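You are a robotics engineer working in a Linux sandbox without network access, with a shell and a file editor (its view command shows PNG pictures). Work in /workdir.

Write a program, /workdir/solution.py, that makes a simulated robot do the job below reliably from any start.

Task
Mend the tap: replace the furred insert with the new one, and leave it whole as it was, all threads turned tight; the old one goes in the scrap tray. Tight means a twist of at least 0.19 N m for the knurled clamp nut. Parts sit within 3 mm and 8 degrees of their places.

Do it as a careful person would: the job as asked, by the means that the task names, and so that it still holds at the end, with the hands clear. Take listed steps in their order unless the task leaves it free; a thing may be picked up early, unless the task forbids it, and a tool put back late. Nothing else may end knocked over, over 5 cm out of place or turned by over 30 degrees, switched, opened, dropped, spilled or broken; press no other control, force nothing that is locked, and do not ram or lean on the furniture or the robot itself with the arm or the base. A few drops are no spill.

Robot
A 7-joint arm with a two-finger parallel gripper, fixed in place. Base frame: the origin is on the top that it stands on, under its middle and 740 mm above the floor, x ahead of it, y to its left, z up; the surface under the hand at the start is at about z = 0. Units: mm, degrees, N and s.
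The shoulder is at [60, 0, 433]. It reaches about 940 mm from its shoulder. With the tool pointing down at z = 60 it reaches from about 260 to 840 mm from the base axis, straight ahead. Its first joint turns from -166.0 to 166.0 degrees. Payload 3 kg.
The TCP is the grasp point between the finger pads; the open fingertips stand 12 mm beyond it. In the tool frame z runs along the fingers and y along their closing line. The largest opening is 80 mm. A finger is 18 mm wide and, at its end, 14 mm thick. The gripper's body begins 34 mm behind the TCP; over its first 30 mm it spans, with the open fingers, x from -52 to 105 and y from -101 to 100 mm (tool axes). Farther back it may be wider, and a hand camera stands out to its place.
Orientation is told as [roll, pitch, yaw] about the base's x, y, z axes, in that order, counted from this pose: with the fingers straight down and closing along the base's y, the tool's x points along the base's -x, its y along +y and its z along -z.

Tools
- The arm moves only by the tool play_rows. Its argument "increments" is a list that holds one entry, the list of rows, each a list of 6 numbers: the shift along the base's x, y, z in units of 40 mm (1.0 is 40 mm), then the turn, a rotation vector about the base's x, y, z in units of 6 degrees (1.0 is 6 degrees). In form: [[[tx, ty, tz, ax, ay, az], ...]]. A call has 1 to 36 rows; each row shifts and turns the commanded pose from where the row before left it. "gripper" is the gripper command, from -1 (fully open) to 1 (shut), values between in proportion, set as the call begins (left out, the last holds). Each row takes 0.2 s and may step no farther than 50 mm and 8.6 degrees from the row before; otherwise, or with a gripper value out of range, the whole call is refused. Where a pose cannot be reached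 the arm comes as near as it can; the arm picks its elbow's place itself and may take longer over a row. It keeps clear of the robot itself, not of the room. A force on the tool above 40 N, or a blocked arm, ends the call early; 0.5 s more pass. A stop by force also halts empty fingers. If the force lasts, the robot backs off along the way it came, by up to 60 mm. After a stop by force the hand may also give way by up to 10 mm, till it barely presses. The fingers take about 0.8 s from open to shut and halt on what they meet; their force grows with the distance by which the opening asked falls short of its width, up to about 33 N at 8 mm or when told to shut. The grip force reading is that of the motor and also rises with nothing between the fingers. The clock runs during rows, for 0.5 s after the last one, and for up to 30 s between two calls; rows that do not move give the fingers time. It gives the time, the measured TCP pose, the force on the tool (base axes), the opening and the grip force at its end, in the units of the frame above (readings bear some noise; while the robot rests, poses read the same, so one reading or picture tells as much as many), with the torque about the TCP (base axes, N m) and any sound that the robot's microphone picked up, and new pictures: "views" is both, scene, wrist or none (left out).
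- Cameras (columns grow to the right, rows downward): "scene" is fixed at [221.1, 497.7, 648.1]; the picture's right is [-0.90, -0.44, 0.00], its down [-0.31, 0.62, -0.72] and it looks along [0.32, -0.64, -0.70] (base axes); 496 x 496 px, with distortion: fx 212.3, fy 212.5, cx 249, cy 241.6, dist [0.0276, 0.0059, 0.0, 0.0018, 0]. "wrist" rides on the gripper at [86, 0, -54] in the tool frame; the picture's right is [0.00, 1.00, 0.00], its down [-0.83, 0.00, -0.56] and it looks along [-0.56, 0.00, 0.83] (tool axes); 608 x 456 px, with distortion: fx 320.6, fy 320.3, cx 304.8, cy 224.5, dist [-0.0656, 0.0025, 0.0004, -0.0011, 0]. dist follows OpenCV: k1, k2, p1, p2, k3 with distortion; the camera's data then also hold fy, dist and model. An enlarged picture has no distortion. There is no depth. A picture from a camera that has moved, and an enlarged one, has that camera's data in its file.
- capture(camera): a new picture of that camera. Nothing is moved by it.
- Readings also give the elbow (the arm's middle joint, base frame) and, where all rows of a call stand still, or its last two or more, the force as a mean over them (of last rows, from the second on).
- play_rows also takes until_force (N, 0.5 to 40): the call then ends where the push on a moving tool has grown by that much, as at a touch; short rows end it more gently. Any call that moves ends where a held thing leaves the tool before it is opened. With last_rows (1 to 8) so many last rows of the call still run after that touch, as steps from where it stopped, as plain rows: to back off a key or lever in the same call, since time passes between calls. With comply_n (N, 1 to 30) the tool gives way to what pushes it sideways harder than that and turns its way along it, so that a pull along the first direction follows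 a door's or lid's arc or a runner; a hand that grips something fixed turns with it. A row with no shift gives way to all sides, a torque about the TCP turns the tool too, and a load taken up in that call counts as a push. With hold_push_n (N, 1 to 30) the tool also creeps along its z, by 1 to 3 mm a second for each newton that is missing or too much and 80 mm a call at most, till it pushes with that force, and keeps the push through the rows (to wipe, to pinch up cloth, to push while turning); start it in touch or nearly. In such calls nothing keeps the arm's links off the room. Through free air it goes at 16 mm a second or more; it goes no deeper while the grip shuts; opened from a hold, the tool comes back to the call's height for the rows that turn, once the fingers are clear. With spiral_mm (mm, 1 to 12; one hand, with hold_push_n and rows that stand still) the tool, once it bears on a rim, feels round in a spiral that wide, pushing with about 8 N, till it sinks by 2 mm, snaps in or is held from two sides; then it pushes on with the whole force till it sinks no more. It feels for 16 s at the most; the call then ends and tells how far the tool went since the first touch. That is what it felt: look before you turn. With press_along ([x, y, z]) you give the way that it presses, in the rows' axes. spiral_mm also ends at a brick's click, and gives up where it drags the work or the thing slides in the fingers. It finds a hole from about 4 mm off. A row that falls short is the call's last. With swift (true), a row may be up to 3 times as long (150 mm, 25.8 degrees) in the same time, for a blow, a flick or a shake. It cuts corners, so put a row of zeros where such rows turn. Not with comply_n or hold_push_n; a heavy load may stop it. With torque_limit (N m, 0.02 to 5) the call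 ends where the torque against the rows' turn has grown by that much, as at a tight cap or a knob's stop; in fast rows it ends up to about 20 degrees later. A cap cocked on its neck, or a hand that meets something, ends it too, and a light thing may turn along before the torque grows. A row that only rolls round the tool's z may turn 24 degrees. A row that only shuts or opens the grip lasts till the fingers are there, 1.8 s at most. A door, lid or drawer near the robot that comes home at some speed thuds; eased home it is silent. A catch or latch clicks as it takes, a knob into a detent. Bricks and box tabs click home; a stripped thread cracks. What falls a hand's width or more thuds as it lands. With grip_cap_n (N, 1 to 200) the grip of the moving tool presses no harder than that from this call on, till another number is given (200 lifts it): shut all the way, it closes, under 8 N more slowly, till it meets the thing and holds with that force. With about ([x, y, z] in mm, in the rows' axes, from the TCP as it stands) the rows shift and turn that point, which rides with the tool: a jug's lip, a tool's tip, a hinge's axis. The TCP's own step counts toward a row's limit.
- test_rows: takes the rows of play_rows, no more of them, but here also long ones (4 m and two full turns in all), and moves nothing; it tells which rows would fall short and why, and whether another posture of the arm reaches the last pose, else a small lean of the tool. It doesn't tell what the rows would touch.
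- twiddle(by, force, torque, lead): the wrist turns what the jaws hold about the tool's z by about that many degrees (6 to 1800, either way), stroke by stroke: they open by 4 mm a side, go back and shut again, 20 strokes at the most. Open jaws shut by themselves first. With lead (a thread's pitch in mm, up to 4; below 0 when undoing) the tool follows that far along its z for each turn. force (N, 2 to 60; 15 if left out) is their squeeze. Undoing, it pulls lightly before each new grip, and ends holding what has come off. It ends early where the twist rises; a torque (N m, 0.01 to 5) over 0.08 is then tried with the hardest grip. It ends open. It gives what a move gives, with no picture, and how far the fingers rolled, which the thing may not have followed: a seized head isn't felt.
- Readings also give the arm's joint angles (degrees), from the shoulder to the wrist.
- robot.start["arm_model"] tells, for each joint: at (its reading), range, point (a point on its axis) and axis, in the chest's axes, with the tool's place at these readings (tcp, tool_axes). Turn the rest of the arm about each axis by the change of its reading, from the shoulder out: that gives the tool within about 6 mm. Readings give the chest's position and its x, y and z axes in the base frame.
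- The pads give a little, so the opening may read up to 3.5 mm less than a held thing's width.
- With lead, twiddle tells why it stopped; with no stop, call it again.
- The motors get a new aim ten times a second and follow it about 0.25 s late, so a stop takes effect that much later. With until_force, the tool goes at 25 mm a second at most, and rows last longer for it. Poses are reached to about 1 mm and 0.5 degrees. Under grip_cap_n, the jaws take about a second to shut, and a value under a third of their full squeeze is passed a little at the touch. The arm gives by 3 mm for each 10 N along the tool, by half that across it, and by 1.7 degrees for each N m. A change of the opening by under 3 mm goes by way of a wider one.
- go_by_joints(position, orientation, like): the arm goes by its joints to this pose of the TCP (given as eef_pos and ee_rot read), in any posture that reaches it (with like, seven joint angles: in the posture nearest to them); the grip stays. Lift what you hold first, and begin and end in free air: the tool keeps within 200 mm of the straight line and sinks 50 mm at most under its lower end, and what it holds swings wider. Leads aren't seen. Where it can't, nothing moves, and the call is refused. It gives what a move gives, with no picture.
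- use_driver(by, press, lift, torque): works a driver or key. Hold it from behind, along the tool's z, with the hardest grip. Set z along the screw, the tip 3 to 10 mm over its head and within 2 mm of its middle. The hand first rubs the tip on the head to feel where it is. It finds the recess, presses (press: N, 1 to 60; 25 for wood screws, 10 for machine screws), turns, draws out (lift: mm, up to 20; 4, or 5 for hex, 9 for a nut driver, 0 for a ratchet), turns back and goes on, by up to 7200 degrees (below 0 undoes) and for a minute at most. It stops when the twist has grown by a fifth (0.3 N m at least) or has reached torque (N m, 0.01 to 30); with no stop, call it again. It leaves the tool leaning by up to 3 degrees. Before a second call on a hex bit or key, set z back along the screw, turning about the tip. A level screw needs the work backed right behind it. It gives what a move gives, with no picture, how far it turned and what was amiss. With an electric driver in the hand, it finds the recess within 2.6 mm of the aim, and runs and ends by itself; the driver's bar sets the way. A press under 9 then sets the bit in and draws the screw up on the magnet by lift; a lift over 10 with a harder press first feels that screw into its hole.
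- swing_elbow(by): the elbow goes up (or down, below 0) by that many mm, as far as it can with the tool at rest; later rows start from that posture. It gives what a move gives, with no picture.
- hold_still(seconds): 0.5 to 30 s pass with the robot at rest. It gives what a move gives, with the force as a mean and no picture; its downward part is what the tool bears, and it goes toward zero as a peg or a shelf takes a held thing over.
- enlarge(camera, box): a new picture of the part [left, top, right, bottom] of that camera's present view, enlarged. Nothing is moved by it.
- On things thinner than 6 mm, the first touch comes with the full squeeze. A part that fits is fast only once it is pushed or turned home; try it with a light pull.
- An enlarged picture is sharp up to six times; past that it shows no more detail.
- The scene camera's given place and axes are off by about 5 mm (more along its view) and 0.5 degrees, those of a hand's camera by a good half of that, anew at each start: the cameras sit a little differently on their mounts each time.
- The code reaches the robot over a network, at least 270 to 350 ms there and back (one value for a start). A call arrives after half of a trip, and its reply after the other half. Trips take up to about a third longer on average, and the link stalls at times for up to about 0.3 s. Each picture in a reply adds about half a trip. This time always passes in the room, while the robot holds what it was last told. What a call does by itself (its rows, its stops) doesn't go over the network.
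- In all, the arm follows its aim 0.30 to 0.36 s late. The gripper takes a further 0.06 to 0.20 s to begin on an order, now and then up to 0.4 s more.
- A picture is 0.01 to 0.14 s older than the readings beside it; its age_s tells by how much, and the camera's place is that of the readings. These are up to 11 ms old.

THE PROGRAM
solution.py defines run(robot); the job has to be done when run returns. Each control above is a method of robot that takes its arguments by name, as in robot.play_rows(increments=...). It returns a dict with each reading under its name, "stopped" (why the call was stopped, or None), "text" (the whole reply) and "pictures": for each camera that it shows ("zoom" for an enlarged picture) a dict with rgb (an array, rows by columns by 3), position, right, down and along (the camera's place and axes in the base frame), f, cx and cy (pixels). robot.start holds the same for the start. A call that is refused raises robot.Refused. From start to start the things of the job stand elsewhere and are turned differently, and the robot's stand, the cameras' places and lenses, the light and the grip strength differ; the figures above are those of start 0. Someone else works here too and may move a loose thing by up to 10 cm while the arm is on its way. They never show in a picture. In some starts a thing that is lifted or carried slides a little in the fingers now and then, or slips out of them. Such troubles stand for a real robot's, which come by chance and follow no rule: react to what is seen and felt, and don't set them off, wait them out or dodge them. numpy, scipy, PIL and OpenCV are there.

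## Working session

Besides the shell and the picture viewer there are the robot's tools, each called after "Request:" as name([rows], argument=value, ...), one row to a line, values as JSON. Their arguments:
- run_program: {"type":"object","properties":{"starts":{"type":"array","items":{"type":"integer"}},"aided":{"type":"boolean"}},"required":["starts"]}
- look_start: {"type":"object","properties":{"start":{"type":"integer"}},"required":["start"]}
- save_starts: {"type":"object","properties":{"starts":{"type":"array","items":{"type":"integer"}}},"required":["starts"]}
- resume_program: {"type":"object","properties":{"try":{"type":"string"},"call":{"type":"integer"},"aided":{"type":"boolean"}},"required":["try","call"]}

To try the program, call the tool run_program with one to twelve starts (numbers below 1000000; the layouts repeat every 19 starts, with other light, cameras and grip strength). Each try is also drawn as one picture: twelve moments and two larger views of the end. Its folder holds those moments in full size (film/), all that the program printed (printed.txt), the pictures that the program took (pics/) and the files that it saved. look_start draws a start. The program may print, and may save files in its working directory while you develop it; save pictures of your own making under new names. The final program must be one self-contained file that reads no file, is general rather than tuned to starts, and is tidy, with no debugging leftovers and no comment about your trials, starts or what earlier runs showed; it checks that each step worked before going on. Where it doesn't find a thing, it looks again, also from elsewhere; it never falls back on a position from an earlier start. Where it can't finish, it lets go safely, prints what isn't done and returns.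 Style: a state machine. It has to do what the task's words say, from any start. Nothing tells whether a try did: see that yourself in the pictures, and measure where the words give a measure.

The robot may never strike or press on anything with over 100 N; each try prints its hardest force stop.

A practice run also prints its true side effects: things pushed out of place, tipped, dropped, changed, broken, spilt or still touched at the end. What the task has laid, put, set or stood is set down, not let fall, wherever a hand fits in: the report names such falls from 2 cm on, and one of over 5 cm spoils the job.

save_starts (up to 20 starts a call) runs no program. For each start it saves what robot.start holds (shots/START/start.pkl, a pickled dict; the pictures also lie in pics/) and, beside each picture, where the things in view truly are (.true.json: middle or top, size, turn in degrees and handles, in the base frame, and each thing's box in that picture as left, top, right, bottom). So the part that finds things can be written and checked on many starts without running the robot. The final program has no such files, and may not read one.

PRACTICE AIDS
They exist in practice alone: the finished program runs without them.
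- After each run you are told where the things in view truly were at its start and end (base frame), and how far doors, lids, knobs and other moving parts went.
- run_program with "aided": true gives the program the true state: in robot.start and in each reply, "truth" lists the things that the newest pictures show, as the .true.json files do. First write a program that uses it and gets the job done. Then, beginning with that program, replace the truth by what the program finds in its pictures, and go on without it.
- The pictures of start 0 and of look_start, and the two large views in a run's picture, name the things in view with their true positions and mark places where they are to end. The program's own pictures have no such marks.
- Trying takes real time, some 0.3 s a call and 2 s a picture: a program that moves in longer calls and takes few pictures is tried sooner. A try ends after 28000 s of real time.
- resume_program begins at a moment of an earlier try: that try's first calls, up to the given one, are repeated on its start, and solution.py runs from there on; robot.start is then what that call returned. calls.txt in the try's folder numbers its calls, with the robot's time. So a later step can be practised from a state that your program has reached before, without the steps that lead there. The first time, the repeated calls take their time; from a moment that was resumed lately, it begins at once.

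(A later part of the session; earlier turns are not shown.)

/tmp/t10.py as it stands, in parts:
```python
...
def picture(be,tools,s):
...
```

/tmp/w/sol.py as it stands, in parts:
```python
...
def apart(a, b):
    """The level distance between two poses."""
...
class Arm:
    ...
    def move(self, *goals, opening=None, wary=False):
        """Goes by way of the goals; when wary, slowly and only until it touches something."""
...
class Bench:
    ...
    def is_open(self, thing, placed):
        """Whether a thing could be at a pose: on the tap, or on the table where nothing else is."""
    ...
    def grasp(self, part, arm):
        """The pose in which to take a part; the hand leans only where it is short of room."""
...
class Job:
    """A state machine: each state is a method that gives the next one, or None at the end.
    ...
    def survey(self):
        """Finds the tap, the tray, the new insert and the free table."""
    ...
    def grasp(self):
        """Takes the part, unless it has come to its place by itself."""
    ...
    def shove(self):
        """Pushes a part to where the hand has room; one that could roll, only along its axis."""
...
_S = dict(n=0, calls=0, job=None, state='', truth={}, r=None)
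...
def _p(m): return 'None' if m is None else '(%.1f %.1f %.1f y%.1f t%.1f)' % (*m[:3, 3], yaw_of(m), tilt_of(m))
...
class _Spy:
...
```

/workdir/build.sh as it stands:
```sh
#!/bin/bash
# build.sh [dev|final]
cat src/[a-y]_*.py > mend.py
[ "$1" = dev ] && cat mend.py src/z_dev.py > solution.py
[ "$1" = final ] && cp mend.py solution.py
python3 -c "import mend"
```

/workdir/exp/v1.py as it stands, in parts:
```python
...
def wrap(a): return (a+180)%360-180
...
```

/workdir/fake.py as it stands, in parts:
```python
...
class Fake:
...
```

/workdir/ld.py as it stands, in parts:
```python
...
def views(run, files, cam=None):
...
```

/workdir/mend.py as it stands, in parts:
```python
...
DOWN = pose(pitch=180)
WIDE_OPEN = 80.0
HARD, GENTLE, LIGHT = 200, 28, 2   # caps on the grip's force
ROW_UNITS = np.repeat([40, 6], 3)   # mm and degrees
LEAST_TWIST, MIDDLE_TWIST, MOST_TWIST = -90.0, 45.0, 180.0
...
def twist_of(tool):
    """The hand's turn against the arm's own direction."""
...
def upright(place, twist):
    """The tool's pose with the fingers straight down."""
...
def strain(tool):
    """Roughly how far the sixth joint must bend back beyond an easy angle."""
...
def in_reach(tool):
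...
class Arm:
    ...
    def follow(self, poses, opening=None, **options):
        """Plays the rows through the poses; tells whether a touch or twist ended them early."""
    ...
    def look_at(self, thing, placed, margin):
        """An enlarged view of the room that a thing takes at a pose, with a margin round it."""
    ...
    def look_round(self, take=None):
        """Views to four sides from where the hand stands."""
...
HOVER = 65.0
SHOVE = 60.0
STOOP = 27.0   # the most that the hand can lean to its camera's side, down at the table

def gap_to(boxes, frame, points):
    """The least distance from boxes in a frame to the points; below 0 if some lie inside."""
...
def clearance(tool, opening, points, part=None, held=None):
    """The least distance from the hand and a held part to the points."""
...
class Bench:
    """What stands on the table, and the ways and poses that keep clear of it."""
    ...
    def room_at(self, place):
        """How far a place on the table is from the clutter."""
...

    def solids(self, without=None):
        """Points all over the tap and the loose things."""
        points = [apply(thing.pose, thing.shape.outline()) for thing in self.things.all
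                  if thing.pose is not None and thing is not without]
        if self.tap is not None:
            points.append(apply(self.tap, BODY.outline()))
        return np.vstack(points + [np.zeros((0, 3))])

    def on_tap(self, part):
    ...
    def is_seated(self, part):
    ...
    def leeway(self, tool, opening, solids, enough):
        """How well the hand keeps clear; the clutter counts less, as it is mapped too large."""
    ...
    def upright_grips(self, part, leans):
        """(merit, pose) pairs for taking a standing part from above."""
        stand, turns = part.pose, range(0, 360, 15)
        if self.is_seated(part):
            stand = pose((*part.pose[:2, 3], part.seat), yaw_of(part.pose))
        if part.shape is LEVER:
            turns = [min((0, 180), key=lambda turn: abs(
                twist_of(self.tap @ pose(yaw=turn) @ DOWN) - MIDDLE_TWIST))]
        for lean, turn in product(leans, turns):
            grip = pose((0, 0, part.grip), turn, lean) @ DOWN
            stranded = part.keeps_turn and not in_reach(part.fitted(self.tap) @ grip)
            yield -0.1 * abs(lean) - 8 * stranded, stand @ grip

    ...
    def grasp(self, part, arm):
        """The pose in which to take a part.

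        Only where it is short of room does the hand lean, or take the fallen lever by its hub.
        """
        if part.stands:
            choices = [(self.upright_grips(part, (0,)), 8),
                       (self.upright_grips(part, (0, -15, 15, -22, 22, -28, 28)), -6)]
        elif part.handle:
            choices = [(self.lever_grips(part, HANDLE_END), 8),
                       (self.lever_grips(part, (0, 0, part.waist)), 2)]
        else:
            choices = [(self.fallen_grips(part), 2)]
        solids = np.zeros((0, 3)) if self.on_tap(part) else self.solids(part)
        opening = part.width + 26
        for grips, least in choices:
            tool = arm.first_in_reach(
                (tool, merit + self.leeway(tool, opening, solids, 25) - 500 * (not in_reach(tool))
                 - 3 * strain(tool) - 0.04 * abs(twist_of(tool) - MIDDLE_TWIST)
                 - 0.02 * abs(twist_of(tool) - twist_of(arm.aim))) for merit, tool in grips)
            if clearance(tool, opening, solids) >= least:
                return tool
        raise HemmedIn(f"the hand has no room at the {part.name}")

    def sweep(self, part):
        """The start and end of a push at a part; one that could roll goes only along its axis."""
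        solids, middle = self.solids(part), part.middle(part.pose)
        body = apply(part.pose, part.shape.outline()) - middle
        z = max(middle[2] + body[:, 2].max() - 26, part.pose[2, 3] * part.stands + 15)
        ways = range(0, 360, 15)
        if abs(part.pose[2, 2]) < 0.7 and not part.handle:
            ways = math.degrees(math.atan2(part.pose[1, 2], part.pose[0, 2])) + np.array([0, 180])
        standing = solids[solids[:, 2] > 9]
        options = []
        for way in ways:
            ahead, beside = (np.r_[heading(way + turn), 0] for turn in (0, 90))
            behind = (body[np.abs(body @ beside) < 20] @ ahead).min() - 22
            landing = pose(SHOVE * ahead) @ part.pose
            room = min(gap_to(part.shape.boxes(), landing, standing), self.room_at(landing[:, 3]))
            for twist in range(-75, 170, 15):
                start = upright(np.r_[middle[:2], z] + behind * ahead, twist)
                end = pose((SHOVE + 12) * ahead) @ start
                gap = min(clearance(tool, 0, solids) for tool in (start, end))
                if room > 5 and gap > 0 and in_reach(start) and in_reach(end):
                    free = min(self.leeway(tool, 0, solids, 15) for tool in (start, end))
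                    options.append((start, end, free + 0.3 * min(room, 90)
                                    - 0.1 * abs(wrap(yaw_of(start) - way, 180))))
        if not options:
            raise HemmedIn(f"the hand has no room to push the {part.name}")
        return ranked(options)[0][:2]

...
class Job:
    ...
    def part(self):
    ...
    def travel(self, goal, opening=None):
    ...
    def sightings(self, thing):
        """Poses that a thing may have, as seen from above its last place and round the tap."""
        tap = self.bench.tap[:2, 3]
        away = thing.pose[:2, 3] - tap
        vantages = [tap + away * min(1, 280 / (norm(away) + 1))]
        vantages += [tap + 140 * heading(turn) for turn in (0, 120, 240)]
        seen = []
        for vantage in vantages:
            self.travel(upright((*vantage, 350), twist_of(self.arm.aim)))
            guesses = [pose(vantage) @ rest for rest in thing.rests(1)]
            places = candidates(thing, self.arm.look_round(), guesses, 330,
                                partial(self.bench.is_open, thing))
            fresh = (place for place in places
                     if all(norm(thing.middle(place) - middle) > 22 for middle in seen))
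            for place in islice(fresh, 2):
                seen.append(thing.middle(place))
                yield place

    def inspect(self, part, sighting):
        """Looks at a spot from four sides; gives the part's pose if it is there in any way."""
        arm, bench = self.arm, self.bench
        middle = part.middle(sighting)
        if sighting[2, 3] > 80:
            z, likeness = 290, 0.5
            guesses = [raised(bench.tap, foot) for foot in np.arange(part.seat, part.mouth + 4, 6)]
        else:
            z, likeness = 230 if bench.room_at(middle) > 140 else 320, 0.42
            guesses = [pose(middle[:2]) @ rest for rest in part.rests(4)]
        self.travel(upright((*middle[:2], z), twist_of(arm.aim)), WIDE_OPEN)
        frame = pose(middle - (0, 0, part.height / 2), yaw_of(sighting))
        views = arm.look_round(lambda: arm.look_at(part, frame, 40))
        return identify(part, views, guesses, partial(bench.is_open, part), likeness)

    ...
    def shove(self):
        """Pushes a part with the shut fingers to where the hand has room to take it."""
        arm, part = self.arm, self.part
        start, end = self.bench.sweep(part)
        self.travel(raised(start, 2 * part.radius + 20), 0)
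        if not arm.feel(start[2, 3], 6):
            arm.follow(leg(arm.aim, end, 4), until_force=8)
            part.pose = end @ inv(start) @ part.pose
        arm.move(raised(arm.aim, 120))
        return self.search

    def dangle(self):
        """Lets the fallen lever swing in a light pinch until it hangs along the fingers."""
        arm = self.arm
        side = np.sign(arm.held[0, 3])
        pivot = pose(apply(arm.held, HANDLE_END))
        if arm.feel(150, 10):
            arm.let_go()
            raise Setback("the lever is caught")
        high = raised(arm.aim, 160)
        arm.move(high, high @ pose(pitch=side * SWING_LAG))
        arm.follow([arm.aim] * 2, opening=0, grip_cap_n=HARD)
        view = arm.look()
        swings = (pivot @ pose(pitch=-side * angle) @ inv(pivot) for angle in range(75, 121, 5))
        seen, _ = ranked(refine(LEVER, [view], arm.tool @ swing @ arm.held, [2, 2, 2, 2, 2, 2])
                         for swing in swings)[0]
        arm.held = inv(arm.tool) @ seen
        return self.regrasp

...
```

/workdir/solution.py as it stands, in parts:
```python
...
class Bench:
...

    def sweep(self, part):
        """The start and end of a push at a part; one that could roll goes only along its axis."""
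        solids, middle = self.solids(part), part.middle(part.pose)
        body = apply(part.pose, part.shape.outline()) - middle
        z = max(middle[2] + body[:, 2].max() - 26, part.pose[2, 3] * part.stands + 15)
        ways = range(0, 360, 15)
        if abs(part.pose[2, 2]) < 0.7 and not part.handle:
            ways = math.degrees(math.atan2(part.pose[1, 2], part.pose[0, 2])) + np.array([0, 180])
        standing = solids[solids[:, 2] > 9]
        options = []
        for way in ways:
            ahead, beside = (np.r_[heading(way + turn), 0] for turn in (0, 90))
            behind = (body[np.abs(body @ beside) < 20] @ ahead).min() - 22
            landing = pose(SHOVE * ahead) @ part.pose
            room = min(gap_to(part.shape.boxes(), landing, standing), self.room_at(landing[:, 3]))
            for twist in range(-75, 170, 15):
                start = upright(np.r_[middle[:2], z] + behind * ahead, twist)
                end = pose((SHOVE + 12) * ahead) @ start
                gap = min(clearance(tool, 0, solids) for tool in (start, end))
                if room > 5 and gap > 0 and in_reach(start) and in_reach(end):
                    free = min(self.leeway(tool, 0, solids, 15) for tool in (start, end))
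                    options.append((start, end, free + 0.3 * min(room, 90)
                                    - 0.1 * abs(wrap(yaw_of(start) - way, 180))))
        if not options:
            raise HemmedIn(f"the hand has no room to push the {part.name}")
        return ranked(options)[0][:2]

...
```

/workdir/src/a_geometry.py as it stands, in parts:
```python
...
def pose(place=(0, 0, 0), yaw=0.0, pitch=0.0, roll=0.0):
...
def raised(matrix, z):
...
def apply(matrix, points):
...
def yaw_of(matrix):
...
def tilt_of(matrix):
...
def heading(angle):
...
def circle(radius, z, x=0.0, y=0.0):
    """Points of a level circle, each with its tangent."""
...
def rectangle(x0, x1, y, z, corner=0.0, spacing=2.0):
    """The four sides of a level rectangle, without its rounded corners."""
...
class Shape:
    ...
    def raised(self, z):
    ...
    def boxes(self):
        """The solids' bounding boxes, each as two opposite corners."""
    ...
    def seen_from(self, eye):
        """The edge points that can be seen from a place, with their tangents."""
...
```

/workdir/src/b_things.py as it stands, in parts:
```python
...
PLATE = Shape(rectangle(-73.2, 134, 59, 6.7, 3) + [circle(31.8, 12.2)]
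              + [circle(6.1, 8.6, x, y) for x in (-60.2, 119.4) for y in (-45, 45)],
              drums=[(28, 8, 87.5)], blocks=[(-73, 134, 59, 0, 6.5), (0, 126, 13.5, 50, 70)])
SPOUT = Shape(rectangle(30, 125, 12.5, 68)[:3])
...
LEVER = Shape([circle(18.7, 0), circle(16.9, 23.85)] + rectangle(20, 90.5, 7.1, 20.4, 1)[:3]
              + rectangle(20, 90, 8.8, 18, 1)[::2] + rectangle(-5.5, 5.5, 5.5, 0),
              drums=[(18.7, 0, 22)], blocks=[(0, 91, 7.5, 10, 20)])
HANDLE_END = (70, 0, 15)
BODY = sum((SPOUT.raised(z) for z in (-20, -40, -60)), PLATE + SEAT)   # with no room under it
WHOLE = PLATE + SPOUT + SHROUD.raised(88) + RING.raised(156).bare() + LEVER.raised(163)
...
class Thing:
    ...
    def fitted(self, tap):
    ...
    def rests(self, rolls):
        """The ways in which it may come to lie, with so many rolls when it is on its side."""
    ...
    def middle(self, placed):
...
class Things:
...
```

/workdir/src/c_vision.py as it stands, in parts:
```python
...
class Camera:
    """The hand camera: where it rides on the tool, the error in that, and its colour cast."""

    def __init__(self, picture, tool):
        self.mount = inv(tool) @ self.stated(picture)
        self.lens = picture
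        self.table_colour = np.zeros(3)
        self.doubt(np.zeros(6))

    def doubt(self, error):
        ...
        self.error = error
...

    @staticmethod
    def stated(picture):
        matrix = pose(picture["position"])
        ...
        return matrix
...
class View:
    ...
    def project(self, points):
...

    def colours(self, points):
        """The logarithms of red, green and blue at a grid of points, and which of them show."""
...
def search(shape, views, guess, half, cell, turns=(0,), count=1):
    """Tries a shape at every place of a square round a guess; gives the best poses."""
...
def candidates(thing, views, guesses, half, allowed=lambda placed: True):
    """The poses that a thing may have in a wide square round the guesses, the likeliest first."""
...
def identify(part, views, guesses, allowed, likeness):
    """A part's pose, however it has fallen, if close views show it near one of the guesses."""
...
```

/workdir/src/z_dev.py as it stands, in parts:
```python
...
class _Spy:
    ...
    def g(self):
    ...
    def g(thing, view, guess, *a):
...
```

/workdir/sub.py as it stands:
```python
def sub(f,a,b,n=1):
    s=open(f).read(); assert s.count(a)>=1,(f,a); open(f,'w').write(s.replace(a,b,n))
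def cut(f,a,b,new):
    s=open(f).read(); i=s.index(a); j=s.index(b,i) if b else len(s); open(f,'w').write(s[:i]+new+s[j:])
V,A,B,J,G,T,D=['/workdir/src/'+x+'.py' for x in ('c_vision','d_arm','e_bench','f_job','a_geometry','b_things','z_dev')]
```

View /workdir/pics/m.png

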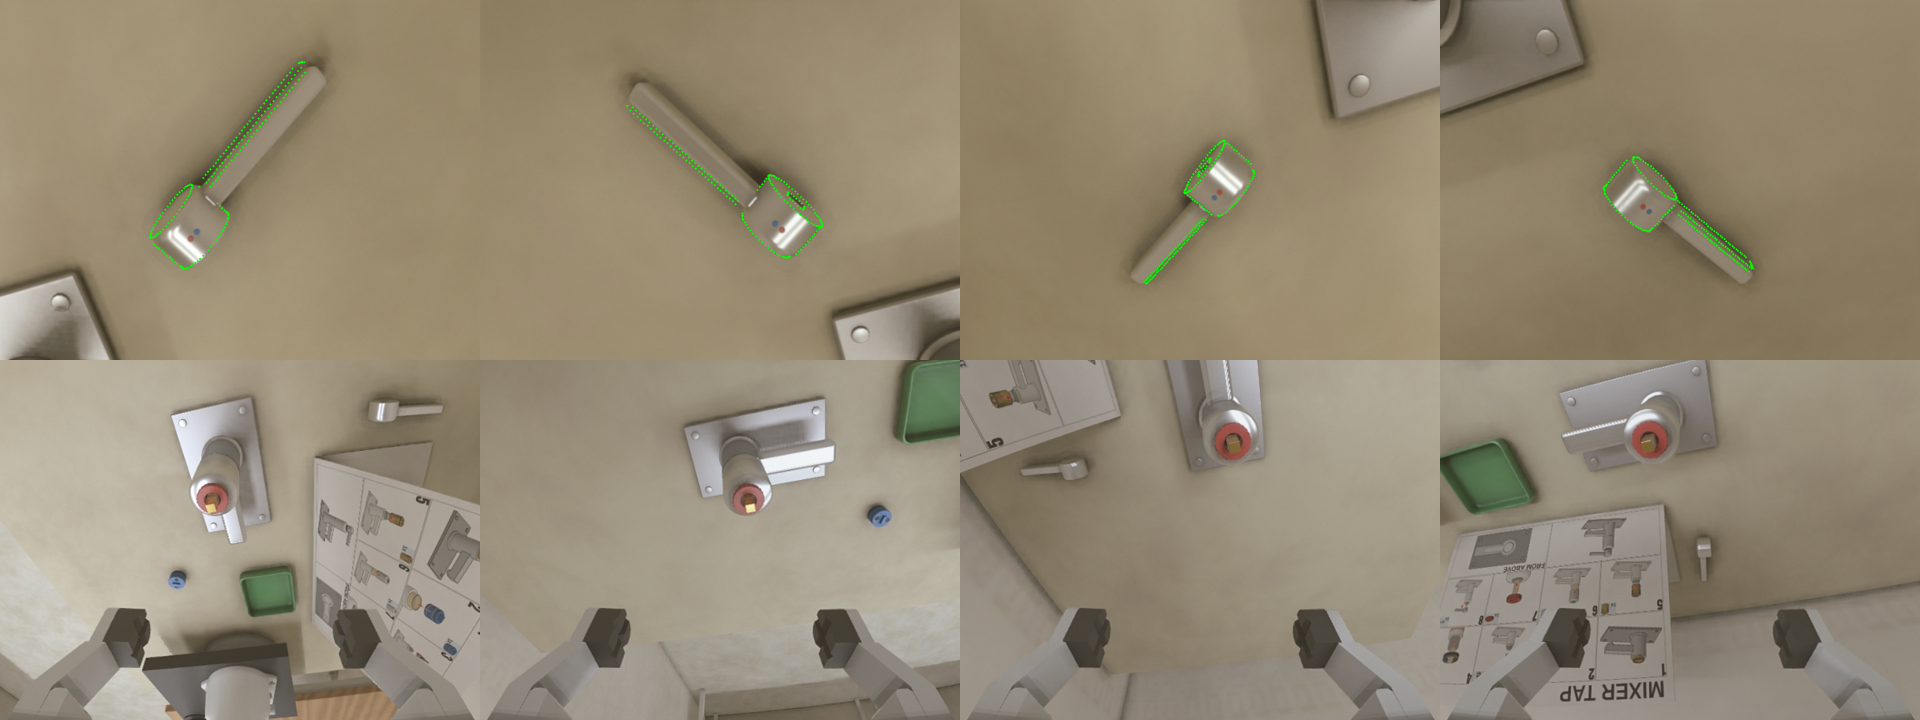

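```bash
cd /workdir; cat > /tmp/e4.py <<'E'
from sub import *
sub(T, '''              + rectangle(20, 90, 8.8, 18, 1)[::2] + rectangle(-5.5, 5.5, 5.5, 0),
              drums=[(18.7, 0, 22)], blocks=[(0, 91, 7.5, 10, 20)])
HANDLE_END = (70, 0, 15)
''', '''              + rectangle(20, 90, 8.8, 18, 1)[::2] + rectangle(20, 90, 7.1, 9.4, 1)[::2]
              + rectangle(-5.5, 5.5, 5.5, 0),
              drums=[(18.7, 0, 22)], blocks=[(0, 91, 7.5, 10, 20), (0, 91, 9, 10, 18)])
HANDLE_END = (62, 0, 15)
''')
sub(V, '''    def colours(self, points):''', '''    def ignore(self, shape, placed):
        """Masks out the edges of a thing whose pose is known."""
        points = apply(placed, shape.seen_from(apply(inv(placed), self.eye))[:, :3])
        radii = 3 * self.picture["f"] / norm(points - self.eye, axis=1)
        for (x, y), radius in zip(self.project(points), radii):
            cv2.circle(self.usable, (round(x), round(y)), math.ceil(radius), 0, -1)

    def colours(self, points):''')
sub(B, '''    def solids(self, without=None):''', '''    def masked(self, views, sought):
        """The views without the edges of the things on the table that are not sought."""
        known = [(thing.shape, thing.pose) for thing in self.things.all
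                 if thing is not sought and not self.on_tap(thing)]
        for view, (shape, placed) in product(views, known + [(PLATE + SPOUT, self.tap)]):
            view.ignore(shape, placed)
        return views

    def solids(self, without=None):''')
sub(J, '''            places = candidates(thing, self.arm.look_round(), guesses, 330,
                                partial(self.bench.is_open, thing))
''', '''            views = self.bench.masked(self.arm.look_round(), thing)
            places = candidates(thing, views, guesses, 330, partial(self.bench.is_open, thing))
''')
sub(J, '''        views = arm.look_round(lambda: arm.look_at(part, frame, 40))
''', '''        views = bench.masked(arm.look_round(lambda: arm.look_at(part, frame, 40)), part)
''')
# pinch, swing and slide
sub(A, 'HARD, GENTLE, LIGHT = 200, 28, 2 ', 'HARD, GENTLE, LIGHT = 200, 28, 4 ')
sub(J, '''        swings = (pivot @ pose(pitch=-side * angle) @ inv(pivot) for angle in range(75, 121, 5))
''', '''        swings = (pivot @ pose((0, 0, slide), pitch=-side * angle) @ inv(pivot)
                  for angle, slide in product(range(65, 116, 5), (3, 9, 15, 21)))
''')
# lever grips may turn on the hub
cut(B, '''        stand, turns = part.pose, range(0, 360, 15)''', '''    @staticmethod
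    def fallen_grips''', '''        stand, turns = part.pose, [(turn, 0) for turn in range(0, 360, 15)]
        if self.is_seated(part):
            stand = pose((*part.pose[:2, 3], part.seat), yaw_of(part.pose))
        if part.handle:
            square = min((0, 180), key=lambda turn: abs(
                twist_of(self.tap @ pose(yaw=turn) @ DOWN) - MIDDLE_TWIST))
            skews = (0,) if self.on_tap(part) else (0, -15, 15, -30, 30)
            turns = [(square + skew, abs(skew)) for skew in skews]
        for lean, (turn, skew) in product(leans, turns):
            grip = pose((0, 0, part.grip), turn, lean) @ DOWN
            stranded = part.keeps_turn and not in_reach(part.fitted(self.tap) @ grip)
            yield -0.1 * abs(lean) - 0.4 * skew - 8 * stranded, stand @ grip

''')
sub(B, 'if clearance(tool, opening, solids) >= least:', 'if clearance(tool, opening, solids) - 3 * strain(tool) >= least:')
cut(B, '''        for way in ways:
            ahead, beside''', '''        if not options:
            raise HemmedIn''', '''        for way, length in product(ways, (60, 120, 180)):
            ahead, beside = (np.r_[heading(way + turn), 0] for turn in (0, 90))
            behind = (body[np.abs(body @ beside) < 20] @ ahead).min() - 22
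            track = [pose(step * ahead) @ part.pose for step in range(30, length + 1, 30)]
            room = [min(gap_to(part.shape.boxes(), placed, standing), self.room_at(placed[:, 3]))
                    for placed in track]
            for twist in range(-75, 170, 15) if min(room) > 5 else ():
                start = upright(np.r_[middle[:2], z] + behind * ahead, twist)
                tools = [pose(step * ahead) @ start for step in np.linspace(0, length + 12, 4)]
                if all(in_reach(tool) and clearance(tool, 0, solids) > 0 for tool in tools):
                    free = min(self.leeway(tool, 0, solids, 15) for tool in tools[::3])
                    options.append((start, tools[-1], free + 0.3 * min(room[-1], 90) - 0.05 * length
                                    - 0.1 * abs(wrap(yaw_of(start) - way, 180))))
''')
sub(B, 'SHOVE = 60.0\n', '')
sub(J, '''        self.travel(raised(start, 2 * part.radius + 20), 0)
''', '''        self.travel(raised(start, part.height + 20))
        arm.follow([arm.aim], opening=0)
''')
E
python3 - < /tmp/e4.py; ./build.sh dev; cat > /tmp/t4.py <<'E'
from ld import *
import re, sys
print([round(M.strain(M.upright((r,0,24),0)),1) for r in (280,300,320,338,360)])
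for run in sys.argv[1:]:
    th=M.Things(); lever=th.lever; b=M.Bench(th); pics=[]; n=0; seen=set()
    for l in open(f'runs/{run}/log.txt'):
        m=re.search(r'pic (\S+)', l)
        if m: pics.append(f'runs/{run}/{m[1]}.png')
        if l.startswith('   tap'):
            P=[M.pose([float(v) for v in g[:3]], float(g[3])) for g in re.findall(r'\((\S+) (\S+) (\S+) y(\S+) t', l)]
            b.tap, th.tray.pose, th.new.pose = P
            for p in th.stack+[th.old]: p.pose=p.fitted(b.tap)
        m=re.search(r'identify lever guess \((\S+) (\S+) 2.5.*-> (None|\([^)]*\)) \[(\S+), (\S+),.*TRUE \[(\S+), (\S+), \S+ y\S+ t(\d+)', l)
        if m:
            x,y=float(m[1]),float(m[2]); real=np.hypot(x-float(m[6]),y-float(m[7]))<55
            if (not real and n>=4) or (round(x/20),round(y/20)) in seen: continue
            n+=not real; seen.add((round(x/20),round(y/20)))
            vs=b.masked(views(run,pics[-4:]), lever); ag=[]; R=M.refine
            def ref(*a,**k):
                o=R(*a,**k); ag.append((round(float(o[1]),2), round(M.tilt_of(o[0])))); return o
            M.refine=ref; f=M.identify(lever, vs, [M.pose((x,y)) @ r for r in lever.rests(4)], lambda p: True, 0.42); M.refine=R
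            print(run, 'REAL t'+m[8] if real else 'false', 'was', m[4], m[5], 'now', sorted(ag)[::-1][:4], f is not None)
E
(timeout 500 python3 - 043_start4 043_start2 043_start3 < /tmp/t4.py > /tmp/a.txt &  timeout 500 python3 - 043_start10 043_start14 043_start6 < /tmp/t4.py > /tmp/b.txt; wait); cat /tmp/a.txt /tmp/b.txt
```

```text
[11.0, 6.9, 3.2, 0, 0]
043_start4 REAL t176 was 0.69 0.66 now [(0.63, 176), (0.59, 180), (0.5, 6), (0.44, 7)] True
043_start4 REAL t176 was 0.59 0.58 now [(0.64, 176), (0.61, 180), (0.5, 5), (0.4, 7)] True
043_start4 false was 0.4 0.34 now [(0.15, 7), (0.13, 174), (0.13, 7), (0.11, 90)] False
043_start4 REAL t90 was 0.46 0.44 now [(0.57, 90), (0.56, 90), (0.42, 168), (0.4, 90)] True
043_start4 false was 0.38 0.27 now [(0.19, 176), (0.15, 180), (0.14, 87), (0.13, 90)] False
043_start4 false was 0.33 0.26 now [(0.32, 170), (0.28, 13), (0.24, 8), (0.22, 7)] False
043_start4 false was 0.33 0.28 now [(0.37, 20), (0.33, 173), (0.29, 5), (0.28, 7)] False
043_start2 REAL t7 was 0.68 0.65 now [(0.68, 7), (0.65, 7), (0.5, 180), (0.5, 175)] True
043_start2 false was 0.34 0.33 now [(0.31, 16), (0.29, 90), (0.29, 86), (0.29, 7)] False
043_start2 false was 0.39 0.35 now [(0.46, 175), (0.46, 175), (0.43, 180), (0.39, 180)] False
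043_start2 false was 0.43 0.38 now [(0.18, 10), (0.16, 9), (0.15, 175), (0.15, 7)] False
043_start2 false was 0.39 0.34 now [(0.24, 90), (0.24, 89), (0.22, 9), (0.2, 176)] False
043_start3 REAL t90 was 0.72 0.52 now [(0.76, 90), (0.74, 90), (0.45, 92), (0.43, 90)] True
[11.0, 6.9, 3.2, 0, 0]
043_start10 REAL t90 was 0.6 0.59 now [(0.62, 90), (0.6, 89), (0.42, 91), (0.41, 90)] True
043_start10 REAL t90 was 0.58 0.57 now [(0.61, 90), (0.6, 90), (0.4, 90), (0.39, 89)] True
043_start10 REAL t90 was 0.56 0.46 now [(0.65, 90), (0.63, 90), (0.49, 91), (0.47, 90)] True
043_start10 REAL t90 was 0.62 0.61 now [(0.63, 90), (0.62, 90), (0.35, 91), (0.34, 90)] True
043_start10 REAL t90 was 0.62 0.51 now [(0.67, 90), (0.67, 90), (0.42, 90), (0.42, 90)] True
043_start14 false was 0.35 0.31 now [(0.14, 79), (0.14, 5), (0.13, 7), (0.12, 88)] False
043_start14 false was 0.31 0.31 now [(0.18, 168), (0.15, 180), (0.14, 7), (0.11, 7)] False
043_start14 false was 0.37 0.34 now [(0.45, 174), (0.39, 175), (0.35, 180), (0.35, 180)] False
043_start14 false was 0.47 0.37 now [(0.27, 24), (0.24, 23), (0.22, 180), (0.18, 168)] False
043_start6 REAL t7 was 0.58 0.56 now [(0.58, 7), (0.54, 9), (0.42, 174), (0.39, 180)] True
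043_start6 false was 0.4 0.37 now [(0.32, 7), (0.3, 7), (0.24, 85), (0.23, 90)] False
043_start6 false was 0.39 0.38 now [(0.38, 7), (0.36, 7), (0.35, 7), (0.27, 7)] False
043_start6 false was 0.36 0.35 now [(0.24, 13), (0.19, 170), (0.19, 7), (0.16, 92)] False
043_start6 false was 0.32 0.32 now [(0.21, 3), (0.19, 179), (0.19, 7), (0.16, 180)] False
043_start6 REAL t19 was 0.33 0.31 now [(0.21, 89), (0.19, 90), (0.15, 93), (0.15, 90)] False
```

```bash
cd /workdir; cp solution.py /tmp/w/sol.py 2>/dev/null || (mkdir -p /tmp/w; cp solution.py /tmp/w/sol.py); cp fake.py /tmp/w/; cd /tmp/w; cat > smoke.py <<'E'
import sys, time, numpy as np, traceback
import sol as M, fake
for run in sys.argv[1:]:
    r = fake.Fake(run); job = M._S['job'] = M.Job(M._Spy(r)); job.survey()
    r.width = lambda: job.part.width
    th = job.things; rng = np.random.default_rng(1)
    for part in [th.lever, th.lever, th.shroud, th.nut, th.new]:
        keep = part.pose.copy(); job.steps[0] = (part, job.fit)
        for trial in range(4):
            for _ in range(200):
                rest = part.rests(4)[rng.integers(len(part.rests(4)))]
                part.pose = M.pose(job.bench.tap[:2,3] + rng.uniform(-130,130,2), rng.uniform(0,360)) @ rest
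                if M.gap_to(part.shape.boxes(), part.pose, job.bench.solids(part)) > 0 and job.bench.is_open(part, part.pose): break
            t=time.time(); out=[M._p(M.inv(job.bench.tap) @ part.pose)]
            job.arm.part=None; job.tries=0
            try:
                for _ in range(3):
                    try:
                        s = job.grasp(); out.append(s.__name__); break
                    except M.HemmedIn as e:
                        p0 = part.pose; job.shove(); out.append('shove %.0f' % M.apart(p0, part.pose))
                for _ in range(3):
                    if s.__name__ in ('lift','carry','regrasp','dangle'):
                        s = s(); out.append(s.__name__)
            except M.Setback as e: out.append('SETBACK ' + str(e))
            except Exception: traceback.print_exc()
            print('   ', part.name, *out, 'cpu %.1f' % (time.time()-t))
            job.arm.part=None; job.arm.move(M.raised(job.arm.aim, 300-job.arm.aim[2,3])); job.arm.move(M.upright(job.arm.aim[:3,3], M.twist_of(job.arm.aim)))
            M._S['calls']=0
        part.pose = keep
E
timeout 500 python3 smoke.py 043_start7 043_start10 2>&1 | tail -60
```

```text
    lever (-17.4 148.2 18.7 y26.5 t90.0) dangle regrasp look cpu 0.2
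    lever (77.8 96.0 18.7 y-43.7 t90.0) shove 72 shove 192 dangle regrasp look cpu 2.0
    lever (-85.7 -91.1 2.5 y121.2 t7.0) lift carry regrasp look cpu 0.4
    lever (-89.3 83.5 18.7 y-93.3 t90.0) shove 72 dangle regrasp look cpu 1.6
    lever (54.5 -106.5 25.0 y-98.1 t180.0) shove 72 SETBACK the hand has no room to push the lever cpu 1.1
    lever (-86.5 -19.1 18.7 y-66.0 t90.0) shove 192 dangle regrasp look cpu 0.8
    lever (1.2 112.3 25.0 y-15.7 t180.0) shove 72 lift carry regrasp look cpu 1.4
    lever (-135.6 -2.8 2.5 y-55.1 t7.0) lift carry regrasp look cpu 0.5
    shroud (-21.6 101.8 0.0 y-147.5 t0.0) lift carry fit cpu 0.1
    shroud (71.0 103.9 0.0 y17.4 t0.0) lift carry fit cpu 0.1
    shroud (-111.6 42.0 65.5 y135.1 t180.0) lift carry regrasp look cpu 0.1
    shroud (14.5 100.3 65.5 y96.3 t180.0) lift carry regrasp look cpu 0.3
    clamp nut (-137.2 42.3 55.5 y84.5 t180.0) lift carry regrasp look cpu 0.1
    clamp nut (14.4 163.3 55.5 y64.3 t180.0) lift carry regrasp look cpu 0.1
    clamp nut (-48.0 135.5 0.0 y80.6 t0.0) lift carry fit cpu 0.1
    clamp nut (39.1 135.0 24.0 y-64.2 t90.0) shove 72 SETBACK the hand has no room to push the clamp nut cpu 0.1
    new insert (9.2 32.0 17.5 y150.0 t90.0) SETBACK the hand has no room to push the new insert cpu 0.0
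    new insert (-109.1 23.7 17.5 y81.6 t90.0) SETBACK the hand has no room to push the new insert cpu 0.0
    new insert (-13.0 -91.0 17.5 y-44.6 t90.0) SETBACK the hand has no room to push the new insert cpu 0.1
    new insert (-92.4 77.8 17.5 y143.6 t90.0) shove 72 lift carry regrasp look cpu 0.3
    lever (-18.2 148.1 18.7 y26.8 t90.0) dangle regrasp look cpu 0.2
    lever (77.2 96.4 18.7 y-43.4 t90.0) shove 192 lift carry regrasp look cpu 0.9
    lever (-85.2 -91.5 2.5 y121.5 t7.0) lift carry regrasp look cpu 0.2
    lever (-89.8 83.0 18.7 y-93.0 t90.0) lift carry regrasp look cpu 0.2
    lever (55.0 -106.2 25.0 y-97.8 t180.0) lift carry regrasp look cpu 0.2
    lever (-17.8 -106.7 2.5 y-41.3 t7.0) lift carry fit cpu 0.0
    lever (-86.4 -19.5 18.7 y-65.7 t90.0) SETBACK the hand has no room to push the lever cpu 0.7
    lever (0.6 112.3 25.0 y-15.3 t180.0) shove 192 dangle regrasp look cpu 1.5
    shroud (-135.6 -3.5 0.0 y-54.8 t0.0) lift carry fit cpu 0.0
    shroud (-22.1 101.7 0.0 y-147.2 t0.0) lift carry fit cpu 0.1
    shroud (70.4 104.2 0.0 y17.7 t0.0) lift carry fit cpu 0.1
    shroud (-2.1 -96.2 65.5 y31.5 t180.0) lift carry regrasp look cpu 0.1
    clamp nut (-101.2 5.3 55.5 y170.2 t180.0) SETBACK the hand has no room to push the clamp nut cpu 0.7
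    clamp nut (-111.9 41.3 55.5 y135.4 t180.0) shove 132 lift carry regrasp look cpu 1.1
    clamp nut (13.9 100.4 55.5 y96.6 t180.0) lift carry regrasp look cpu 0.2
    clamp nut (-12.9 -112.1 0.0 y-84.3 t0.0) lift carry fit cpu 0.0
    new insert (-137.5 41.6 21.0 y84.8 t180.0) lift carry regrasp look cpu 0.1
    new insert (90.5 -87.2 17.5 y-144.9 t90.0) SETBACK the hand has no room to push the new insert cpu 0.0
    new insert (-5.8 -85.1 17.5 y24.7 t90.0) lift carry regrasp look cpu 0.1
    new insert (13.5 163.4 17.5 y-25.4 t90.0) lift carry regrasp look cpu 0.1
```

```bash
cd /workdir; cat > /tmp/e5.py <<'E'
from sub import *
cut(B, '''    def sweep(self, part):''', '''        solids, middle = self.solids(part), part.middle''', '''    def sweep(self, part):
        """The start and end of a push at a part; one that could roll goes best along its axis."""
''')
cut(B, '''        ways = range(0, 360, 15)
''', '''        standing = solids''', '')
sub(B, 'product(ways, (60, 120, 180))', 'product(range(0, 360, 10), (60, 120, 180))')
sub(B, '''            for twist in range(-75, 170, 15) if min(room) > 5 else ():
''', '''            merit = 0.3 * min(room[-1], 90) - 0.05 * length
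            merit -= 0 if part.handle else 60 * abs(part.pose[:3, 2] @ beside)
            for twist in range(-75, 170, 15) if min(room) > 5 else ():
''')
sub(B, '''                    options.append((start, tools[-1], free + 0.3 * min(room[-1], 90) - 0.05 * length
                                    - 0.1 * abs(wrap(yaw_of(start) - way, 180))))
''', '''                    edgewise = abs(wrap(yaw_of(start) - way, 180))
                    options.append((start, tools[-1], merit + free - 0.1 * edgewise))
''')
E
python3 - < /tmp/e5.py; ./build.sh dev; cat hook.py hook2.py >> solution.py
```

```text
(no output)
```

Request:
run_program(starts=[0,1,2,3,4,6,7,9,10,14], aided=true)

```text
start 0: the program ran to its end; ended at 610 s after 302 calls; force stops 0; side effects: none; picture: runs/044_start0/film.png
truly, at the start (base frame, mm): new insert middle [592.0, 452.0, 14.0], turned -59.0 degrees; tap shroud middle [426.0, 253.0, 121.0], turned 45.0 degrees; heat stop ring middle [425.0, 253.0, 160.0], turned 45.0 degrees; tap lever middle [452.0, 279.0, 176.0], turned 45.0 degrees; scrap tray top [695.0, 272.0, 4.0], turned -80.0 degrees; leaflet middle [484.0, 585.0, 133.0], turned 37.0 degrees
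truly, at the end (base frame, mm): new insert middle [592.0, 452.0, 14.0], turned -59.0 degrees; tap cartridge middle [426.0, 253.0, 146.0], turned 45.0 degrees; tap shroud middle [425.0, 253.0, 121.0], turned 45.0 degrees; heat stop ring middle [425.0, 253.0, 160.0], turned 45.0 degrees; tap lever middle [486.0, 143.0, 11.0], turned 74.0 degrees; scrap tray top [713.0, 275.0, 4.0], turned -69.0 degrees; scrap tray middle [713.0, 275.0, 13.0], turned -69.0 degrees
DROP roll
Setback: practice
Setback: the hand has no room at the lever
Setback: the hand has no room at the lever
Setback: the lever slipped from the fingers
DROP high lever 55
Setback: practice
ALL RECOVERED
end 609.6 calls 302 left 12

start 1: the program ran to its end; ended at 508 s after 283 calls; force stops 1, the hardest at 40 N; side effects: none; picture: runs/044_start1/film.png
truly, at the start (base frame, mm): new insert middle [435.0, -280.0, 14.0], turned 18.0 degrees; tap shroud middle [383.0, -494.0, 121.0], turned 135.0 degrees; heat stop ring middle [383.0, -494.0, 160.0], turned 135.0 degrees; tap lever middle [357.0, -467.0, 176.0], turned 135.0 degrees; scrap tray top [309.0, -179.0, 4.0], turned -122.0 degrees
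truly, at the end (base frame, mm): new insert middle [435.0, -280.0, 14.0], turned 18.0 degrees; tap shroud middle [384.0, -493.0, 121.0], turned 138.0 degrees; heat stop ring middle [384.0, -493.0, 160.0], turned 145.0 degrees; tap lever middle [229.0, -579.0, 11.0], turned 30.0 degrees; scrap tray top [309.0, -179.0, 4.0], turned -122.0 degrees; leaflet middle [24.0, -549.0, 133.0], turned 121.0 degrees
Setback: stopped in row 2: the force on the tool passed its limit at 40 N (the readings are from after the stop); the commanded pose is now the measured one
Setback: the lever was not found
Setback: the lever was not found
Not done: take off the lever; take off the heat stop ring; take off the shroud; take off the clamp nut; take off the cartridge; scrap the furred insert; fit the new insert; fit the cartridge; fit the clamp nut; fit the shroud; fit the heat stop ring; fit the lever
end 507.9 calls 283 left 12

start 2: the program ran to its end; ended at 586 s after 281 calls; force stops 0; side effects: none; picture: runs/044_start2/film.png
truly, at the start (base frame, mm): new insert middle [335.0, 77.0, 14.0], turned -111.0 degrees; tap shroud middle [570.0, -78.0, 121.0], turned 180.0 degrees; heat stop ring middle [570.0, -78.0, 160.0], turned -180.0 degrees; tap lever middle [533.0, -78.0, 176.0], turned 180.0 degrees; scrap tray top [260.0, -108.0, 4.0], turned 180.0 degrees
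truly, at the end (base frame, mm): new insert middle [335.0, 77.0, 14.0], turned -111.0 degrees; tap cartridge middle [570.0, -78.0, 146.0], turned -179.0 degrees; tap shroud middle [571.0, -77.0, 121.0], turned -180.0 degrees; heat stop ring middle [570.0, -77.0, 160.0], turned -179.0 degrees; tap lever middle [592.0, -196.0, 11.0], turned 170.0 degrees; scrap tray top [260.0, -108.0, 4.0], turned 180.0 degrees; leaflet middle [319.0, -336.0, 133.0], turned 170.0 degrees
DROP roll
Setback: practice
DROP high lever 37
Setback: practice
Setback: the hand has no room at the lever
Setback: the hand met something on its way to the lever
Setback: the hand met something on its way to the lever
Setback: the hand met something on its way to the lever
Setback: the hand met something on its way to the lever
Setback: the hand met something on its way to the lever
Not done: take off the lever; take off the heat stop ring; take off the shroud; take off the clamp nut; take off the cartridge; scrap the furred insert; fit the new insert; fit the cartridge; fit the clamp nut; fit the shroud; fit the heat stop ring; fit the lever
end 585.5 calls 281 left 12

start 3: the program ran to its end; ended at 280 s after 129 calls; force stops 0; side effects: ut tap shroud is still touched; picture: runs/044_start3/film.png
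truly, at the start (base frame, mm): new insert middle [653.0, 414.0, 14.0], turned 62.0 degrees; tap shroud middle [355.0, 324.0, 121.0], turned 45.0 degrees; tap lever middle [381.0, 350.0, 176.0], turned 45.0 degrees; scrap tray top [553.0, 564.0, 4.0], turned 45.0 degrees
truly, at the end (base frame, mm): new insert middle [653.0, 414.0, 14.0], turned 62.0 degrees; tap cartridge middle [355.0, 324.0, 146.0], turned 45.0 degrees; tap shroud middle [355.0, 324.0, 121.0], turned 45.0 degrees; heat stop ring middle [354.0, 324.0, 160.0], turned 45.0 degrees; tap lever middle [210.0, 344.0, 11.0], turned 119.0 degrees; scrap tray top [553.0, 564.0, 4.0], turned 45.0 degrees; scrap tray middle [553.0, 564.0, 13.0], turned 45.0 degrees; leaflet middle [357.0, 695.0, 133.0], turned 63.0 degrees
DROP roll
Setback: practice
Setback: the hand met something on its way to the lever
Setback: the lever did not come to rest where it should
Setback: the lever did not come to rest where it should
Setback: the lever did not come to rest where it should
Setback: the lever did not come to rest where it should
Setback: the lever did not come to rest where it should
Not done: take off the lever; take off the heat stop ring; take off the shroud; take off the clamp nut; take off the cartridge; scrap the furred insert; fit the new insert; fit the cartridge; fit the clamp nut; fit the shroud; fit the heat stop ring; fit the lever
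Setback: the lever slipped from the fingers
end 280.1 calls 129 left 12

start 4: the program ran to its end; ended at 471 s after 224 calls; force stops 0; side effects: none; picture: runs/044_start4/film.png
truly, at the start (base frame, mm): new insert middle [332.0, -108.0, 14.0], turned -124.0 degrees; tap shroud middle [419.0, -458.0, 121.0], turned 135.0 degrees; tap lever middle [393.0, -432.0, 176.0], turned 135.0 degrees; scrap tray top [419.0, -254.0, 4.0], turned 82.0 degrees
truly, at the end (base frame, mm): new insert middle [332.0, -108.0, 14.0], turned -124.0 degrees; tap cartridge middle [419.0, -458.0, 146.0], turned 136.0 degrees; tap shroud middle [419.0, -458.0, 121.0], turned 135.0 degrees; heat stop ring middle [420.0, -458.0, 160.0], turned 135.0 degrees; tap lever middle [377.0, -625.0, 15.0], turned -23.0 degrees; scrap tray top [419.0, -254.0, 4.0], turned 82.0 degrees
DROP roll
Setback: practice
Setback: the lever did not come to rest where it should
Not done: take off the lever; take off the heat stop ring; take off the shroud; take off the clamp nut; take off the cartridge; scrap the furred insert; fit the new insert; fit the cartridge; fit the clamp nut; fit the shroud; fit the heat stop ring; fit the lever
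end 470.6 calls 224 left 12

start 6: the program ran to its end; ended at 1247 s after 722 calls; force stops 6, the hardest at 53 N; side effects: none; picture: runs/044_start6/film.png
truly, at the start (base frame, mm): new insert middle [431.0, -175.0, 14.0], turned 51.0 degrees; tap shroud middle [454.0, -423.0, 121.0], turned 135.0 degrees; heat stop ring middle [454.0, -423.0, 160.0], turned 135.0 degrees; tap lever middle [428.0, -397.0, 176.0], turned 135.0 degrees; scrap tray top [214.0, -225.0, 4.0], turned 135.0 degrees; leaflet middle [85.0, -428.0, 133.0], turned 154.0 degrees
truly, at the end (base frame, mm): new insert middle [431.0, -175.0, 14.0], turned 51.0 degrees; tap shroud middle [454.0, -423.0, 121.0], turned 135.0 degrees; heat stop ring middle [454.0, -422.0, 160.0], turned 135.0 degrees; tap lever middle [374.0, -342.0, 84.0], turned 135.0 degrees; scrap tray top [214.0, -225.0, 4.0], turned 135.0 degrees; leaflet middle [85.0, -428.0, 133.0], turned 154.0 degrees
DROP roll
Setback: practice
DROP high lever 50
Setback: practice
Setback: stopped in row 10: the force on the tool passed its limit at 40 N (the readings are from after the stop); the commanded pose is now the measured one
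Setback: stopped in row 10: the force on the tool passed its limit at 40 N (the readings are from after the stop); the commanded pose is now the measured one
Setback: stopped in row 10: the force on the tool passed its limit at 40 N (the readings are from after the stop); the commanded pose is now the measured one
Setback: stopped in row 10: the force on the tool passed its limit at 53 N (the readings are from after the stop); the commanded pose is now the measured one
Setback: stopped in row 8: the force on the tool passed its limit at 40 N (the readings are from after the stop); the commanded pose is now the measured one
Setback: stopped in row 8: the force on the tool passed its limit at 47 N (the readings are from after the stop); the commanded pose is now the measured one
Not done: take off the lever; take off the heat stop ring; take off the shroud; take off the clamp nut; take off the cartridge; scrap the furred insert; fit the new insert; fit the cartridge; fit the clamp nut; fit the shroud; fit the heat stop ring; fit the lever
end 1246.4 calls 722 left 12

start 7: the program ran to its end; ended at 363 s after 205 calls; force stops 1, the hardest at 40 N; side effects: none; picture: runs/044_start7/film.png
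truly, at the start (base frame, mm): new insert middle [343.0, 496.0, 14.0], turned -122.0 degrees; tap shroud middle [423.0, 383.0, 121.0], turned -135.0 degrees; heat stop ring middle [423.0, 383.0, 160.0], turned -135.0 degrees; tap lever middle [397.0, 357.0, 176.0], turned -135.0 degrees; scrap tray top [225.0, 143.0, 4.0], turned -135.0 degrees; leaflet middle [454.0, -43.0, 133.0], turned -140.0 degrees
truly, at the end (base frame, mm): new insert middle [343.0, 496.0, 14.0], turned -122.0 degrees; tap cartridge middle [423.0, 383.0, 146.0], turned -135.0 degrees; tap shroud middle [423.0, 383.0, 121.0], turned -135.0 degrees; heat stop ring middle [423.0, 384.0, 160.0], turned -135.0 degrees; tap lever middle [552.0, 169.0, 16.0], turned 31.0 degrees; scrap tray top [225.0, 143.0, 4.0], turned -135.0 degrees; scrap tray middle [225.0, 143.0, 13.0], turned -135.0 degrees; leaflet middle [455.0, -44.0, 133.0], turned -140.0 degrees
DROP roll
Setback: practice
Setback: stopped in row 19: the force on the tool passed its limit at 40 N (the readings are from after the stop); the commanded pose is now the measured one
Setback: the lever was not found
Not done: take off the lever; take off the heat stop ring; take off the shroud; take off the clamp nut; take off the cartridge; scrap the furred insert; fit the new insert; fit the cartridge; fit the clamp nut; fit the shroud; fit the heat stop ring; fit the lever
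end 362.7 calls 205 left 12

start 9: the program ran to its end; ended at 211 s after 109 calls; force stops 0; side effects: none; picture: runs/044_start9/film.png
truly, at the start (base frame, mm): new insert middle [581.0, 458.0, 14.0], turned 153.0 degrees; tap shroud middle [284.0, 395.0, 121.0], turned 45.0 degrees; tap lever middle [310.0, 421.0, 176.0], turned 45.0 degrees; scrap tray top [482.0, 635.0, 4.0], turned 45.0 degrees
truly, at the end (base frame, mm): new insert middle [581.0, 458.0, 14.0], turned 153.0 degrees; tap cartridge middle [284.0, 395.0, 146.0], turned 45.0 degrees; tap shroud middle [284.0, 395.0, 121.0], turned 45.0 degrees; heat stop ring middle [284.0, 395.0, 160.0], turned 45.0 degrees; tap lever middle [284.0, 536.0, 11.0], turned 43.0 degrees; scrap tray top [482.0, 635.0, 4.0], turned 45.0 degrees; leaflet middle [194.0, 684.0, 133.0], turned 59.0 degrees; scrap tray middle [482.0, 635.0, 13.0], turned 45.0 degrees
DROP roll
Setback: practice
DROP high lever 112
Setback: practice
Setback: the hand has no room at the lever
Setback: the hand has no room to push the lever
Setback: the hand has no room at the lever
Setback: the hand has no room to push the lever
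Setback: the hand has no room at the lever
Setback: the hand has no room to push the lever
Not done: take off the lever; take off the heat stop ring; take off the shroud; take off the clamp nut; take off the cartridge; scrap the furred insert; fit the new insert; fit the cartridge; fit the clamp nut; fit the shroud; fit the heat stop ring; fit the lever
end 210.5 calls 109 left 12

start 10: the program ran to its end; ended at 496 s after 241 calls; force stops 1, the hardest at 40 N; side effects: none; picture: runs/044_start10/film.png
truly, at the start (base frame, mm): new insert middle [512.0, 261.0, 14.0], turned -48.0 degrees; tap shroud middle [635.0, 171.0, 121.0], turned -135.0 degrees; heat stop ring middle [635.0, 171.0, 160.0], turned -135.0 degrees; tap lever middle [609.0, 145.0, 176.0], turned -135.0 degrees; scrap tray top [437.0, -69.0, 4.0], turned -135.0 degrees
truly, at the end (base frame, mm): new insert middle [504.0, 278.0, 14.0], turned -39.0 degrees; tap cartridge middle [635.0, 171.0, 146.0], turned -135.0 degrees; tap shroud middle [636.0, 170.0, 121.0], turned -136.0 degrees; heat stop ring middle [636.0, 170.0, 160.0], turned -134.0 degrees; tap lever middle [673.0, 321.0, 11.0], turned -31.0 degrees; scrap tray top [437.0, -69.0, 4.0], turned -135.0 degrees
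DROP roll
Setback: practice
DROP high lever 117
Setback: practice
Setback: stopped in row 27: the force on the tool passed its limit at 40 N (the readings are from after the stop); the commanded pose is now the measured one
DROP high lever 119
Setback: practice
Setback: the hand met something on its way to the lever
Setback: the hand met something on its way to the lever
ALL RECOVERED
end 496.0 calls 241 left 12

start 14: the program ran to its end; ended at 398 s after 199 calls; force stops 0; side effects: none; picture: runs/044_start14/film.png
truly, at the start (base frame, mm): new insert middle [587.0, 35.0, 14.0], turned 165.0 degrees; tap shroud middle [480.0, 178.0, 121.0], turned 0.0 degrees; tap lever middle [517.0, 178.0, 176.0], turned 0.0 degrees; scrap tray top [790.0, 208.0, 4.0], turned 0.0 degrees
truly, at the end (base frame, mm): new insert middle [587.0, 35.0, 14.0], turned 165.0 degrees; tap cartridge middle [480.0, 178.0, 146.0], turned -2.0 degrees; tap shroud middle [480.0, 178.0, 121.0], turned 0.0 degrees; heat stop ring middle [480.0, 178.0, 160.0], turned -2.0 degrees; tap lever middle [542.0, 282.0, 11.0], turned 18.0 degrees; scrap tray top [790.0, 208.0, 4.0], turned 0.0 degrees; scrap tray middle [790.0, 208.0, 13.0], turned 0.0 degrees
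DROP roll
Setback: practice
Setback: the hand has no room at the lever
DROP high lever 108
Setback: practice
Setback: the hand has no room at the lever
Setback: the hand has no room to push the lever
Setback: the hand has no room at the lever
Setback: the hand has no room to push the lever
Setback: the hand has no room at the lever
Setback: the hand has no room to push the lever
Not done: take off the lever; take off the heat stop ring; take off the shroud; take off the clamp nut; take off the cartridge; scrap the furred insert; fit the new insert; fit the cartridge; fit the clamp nut; fit the shroud; fit the heat stop ring; fit the lever
end 397.6 calls 199 left 12
```

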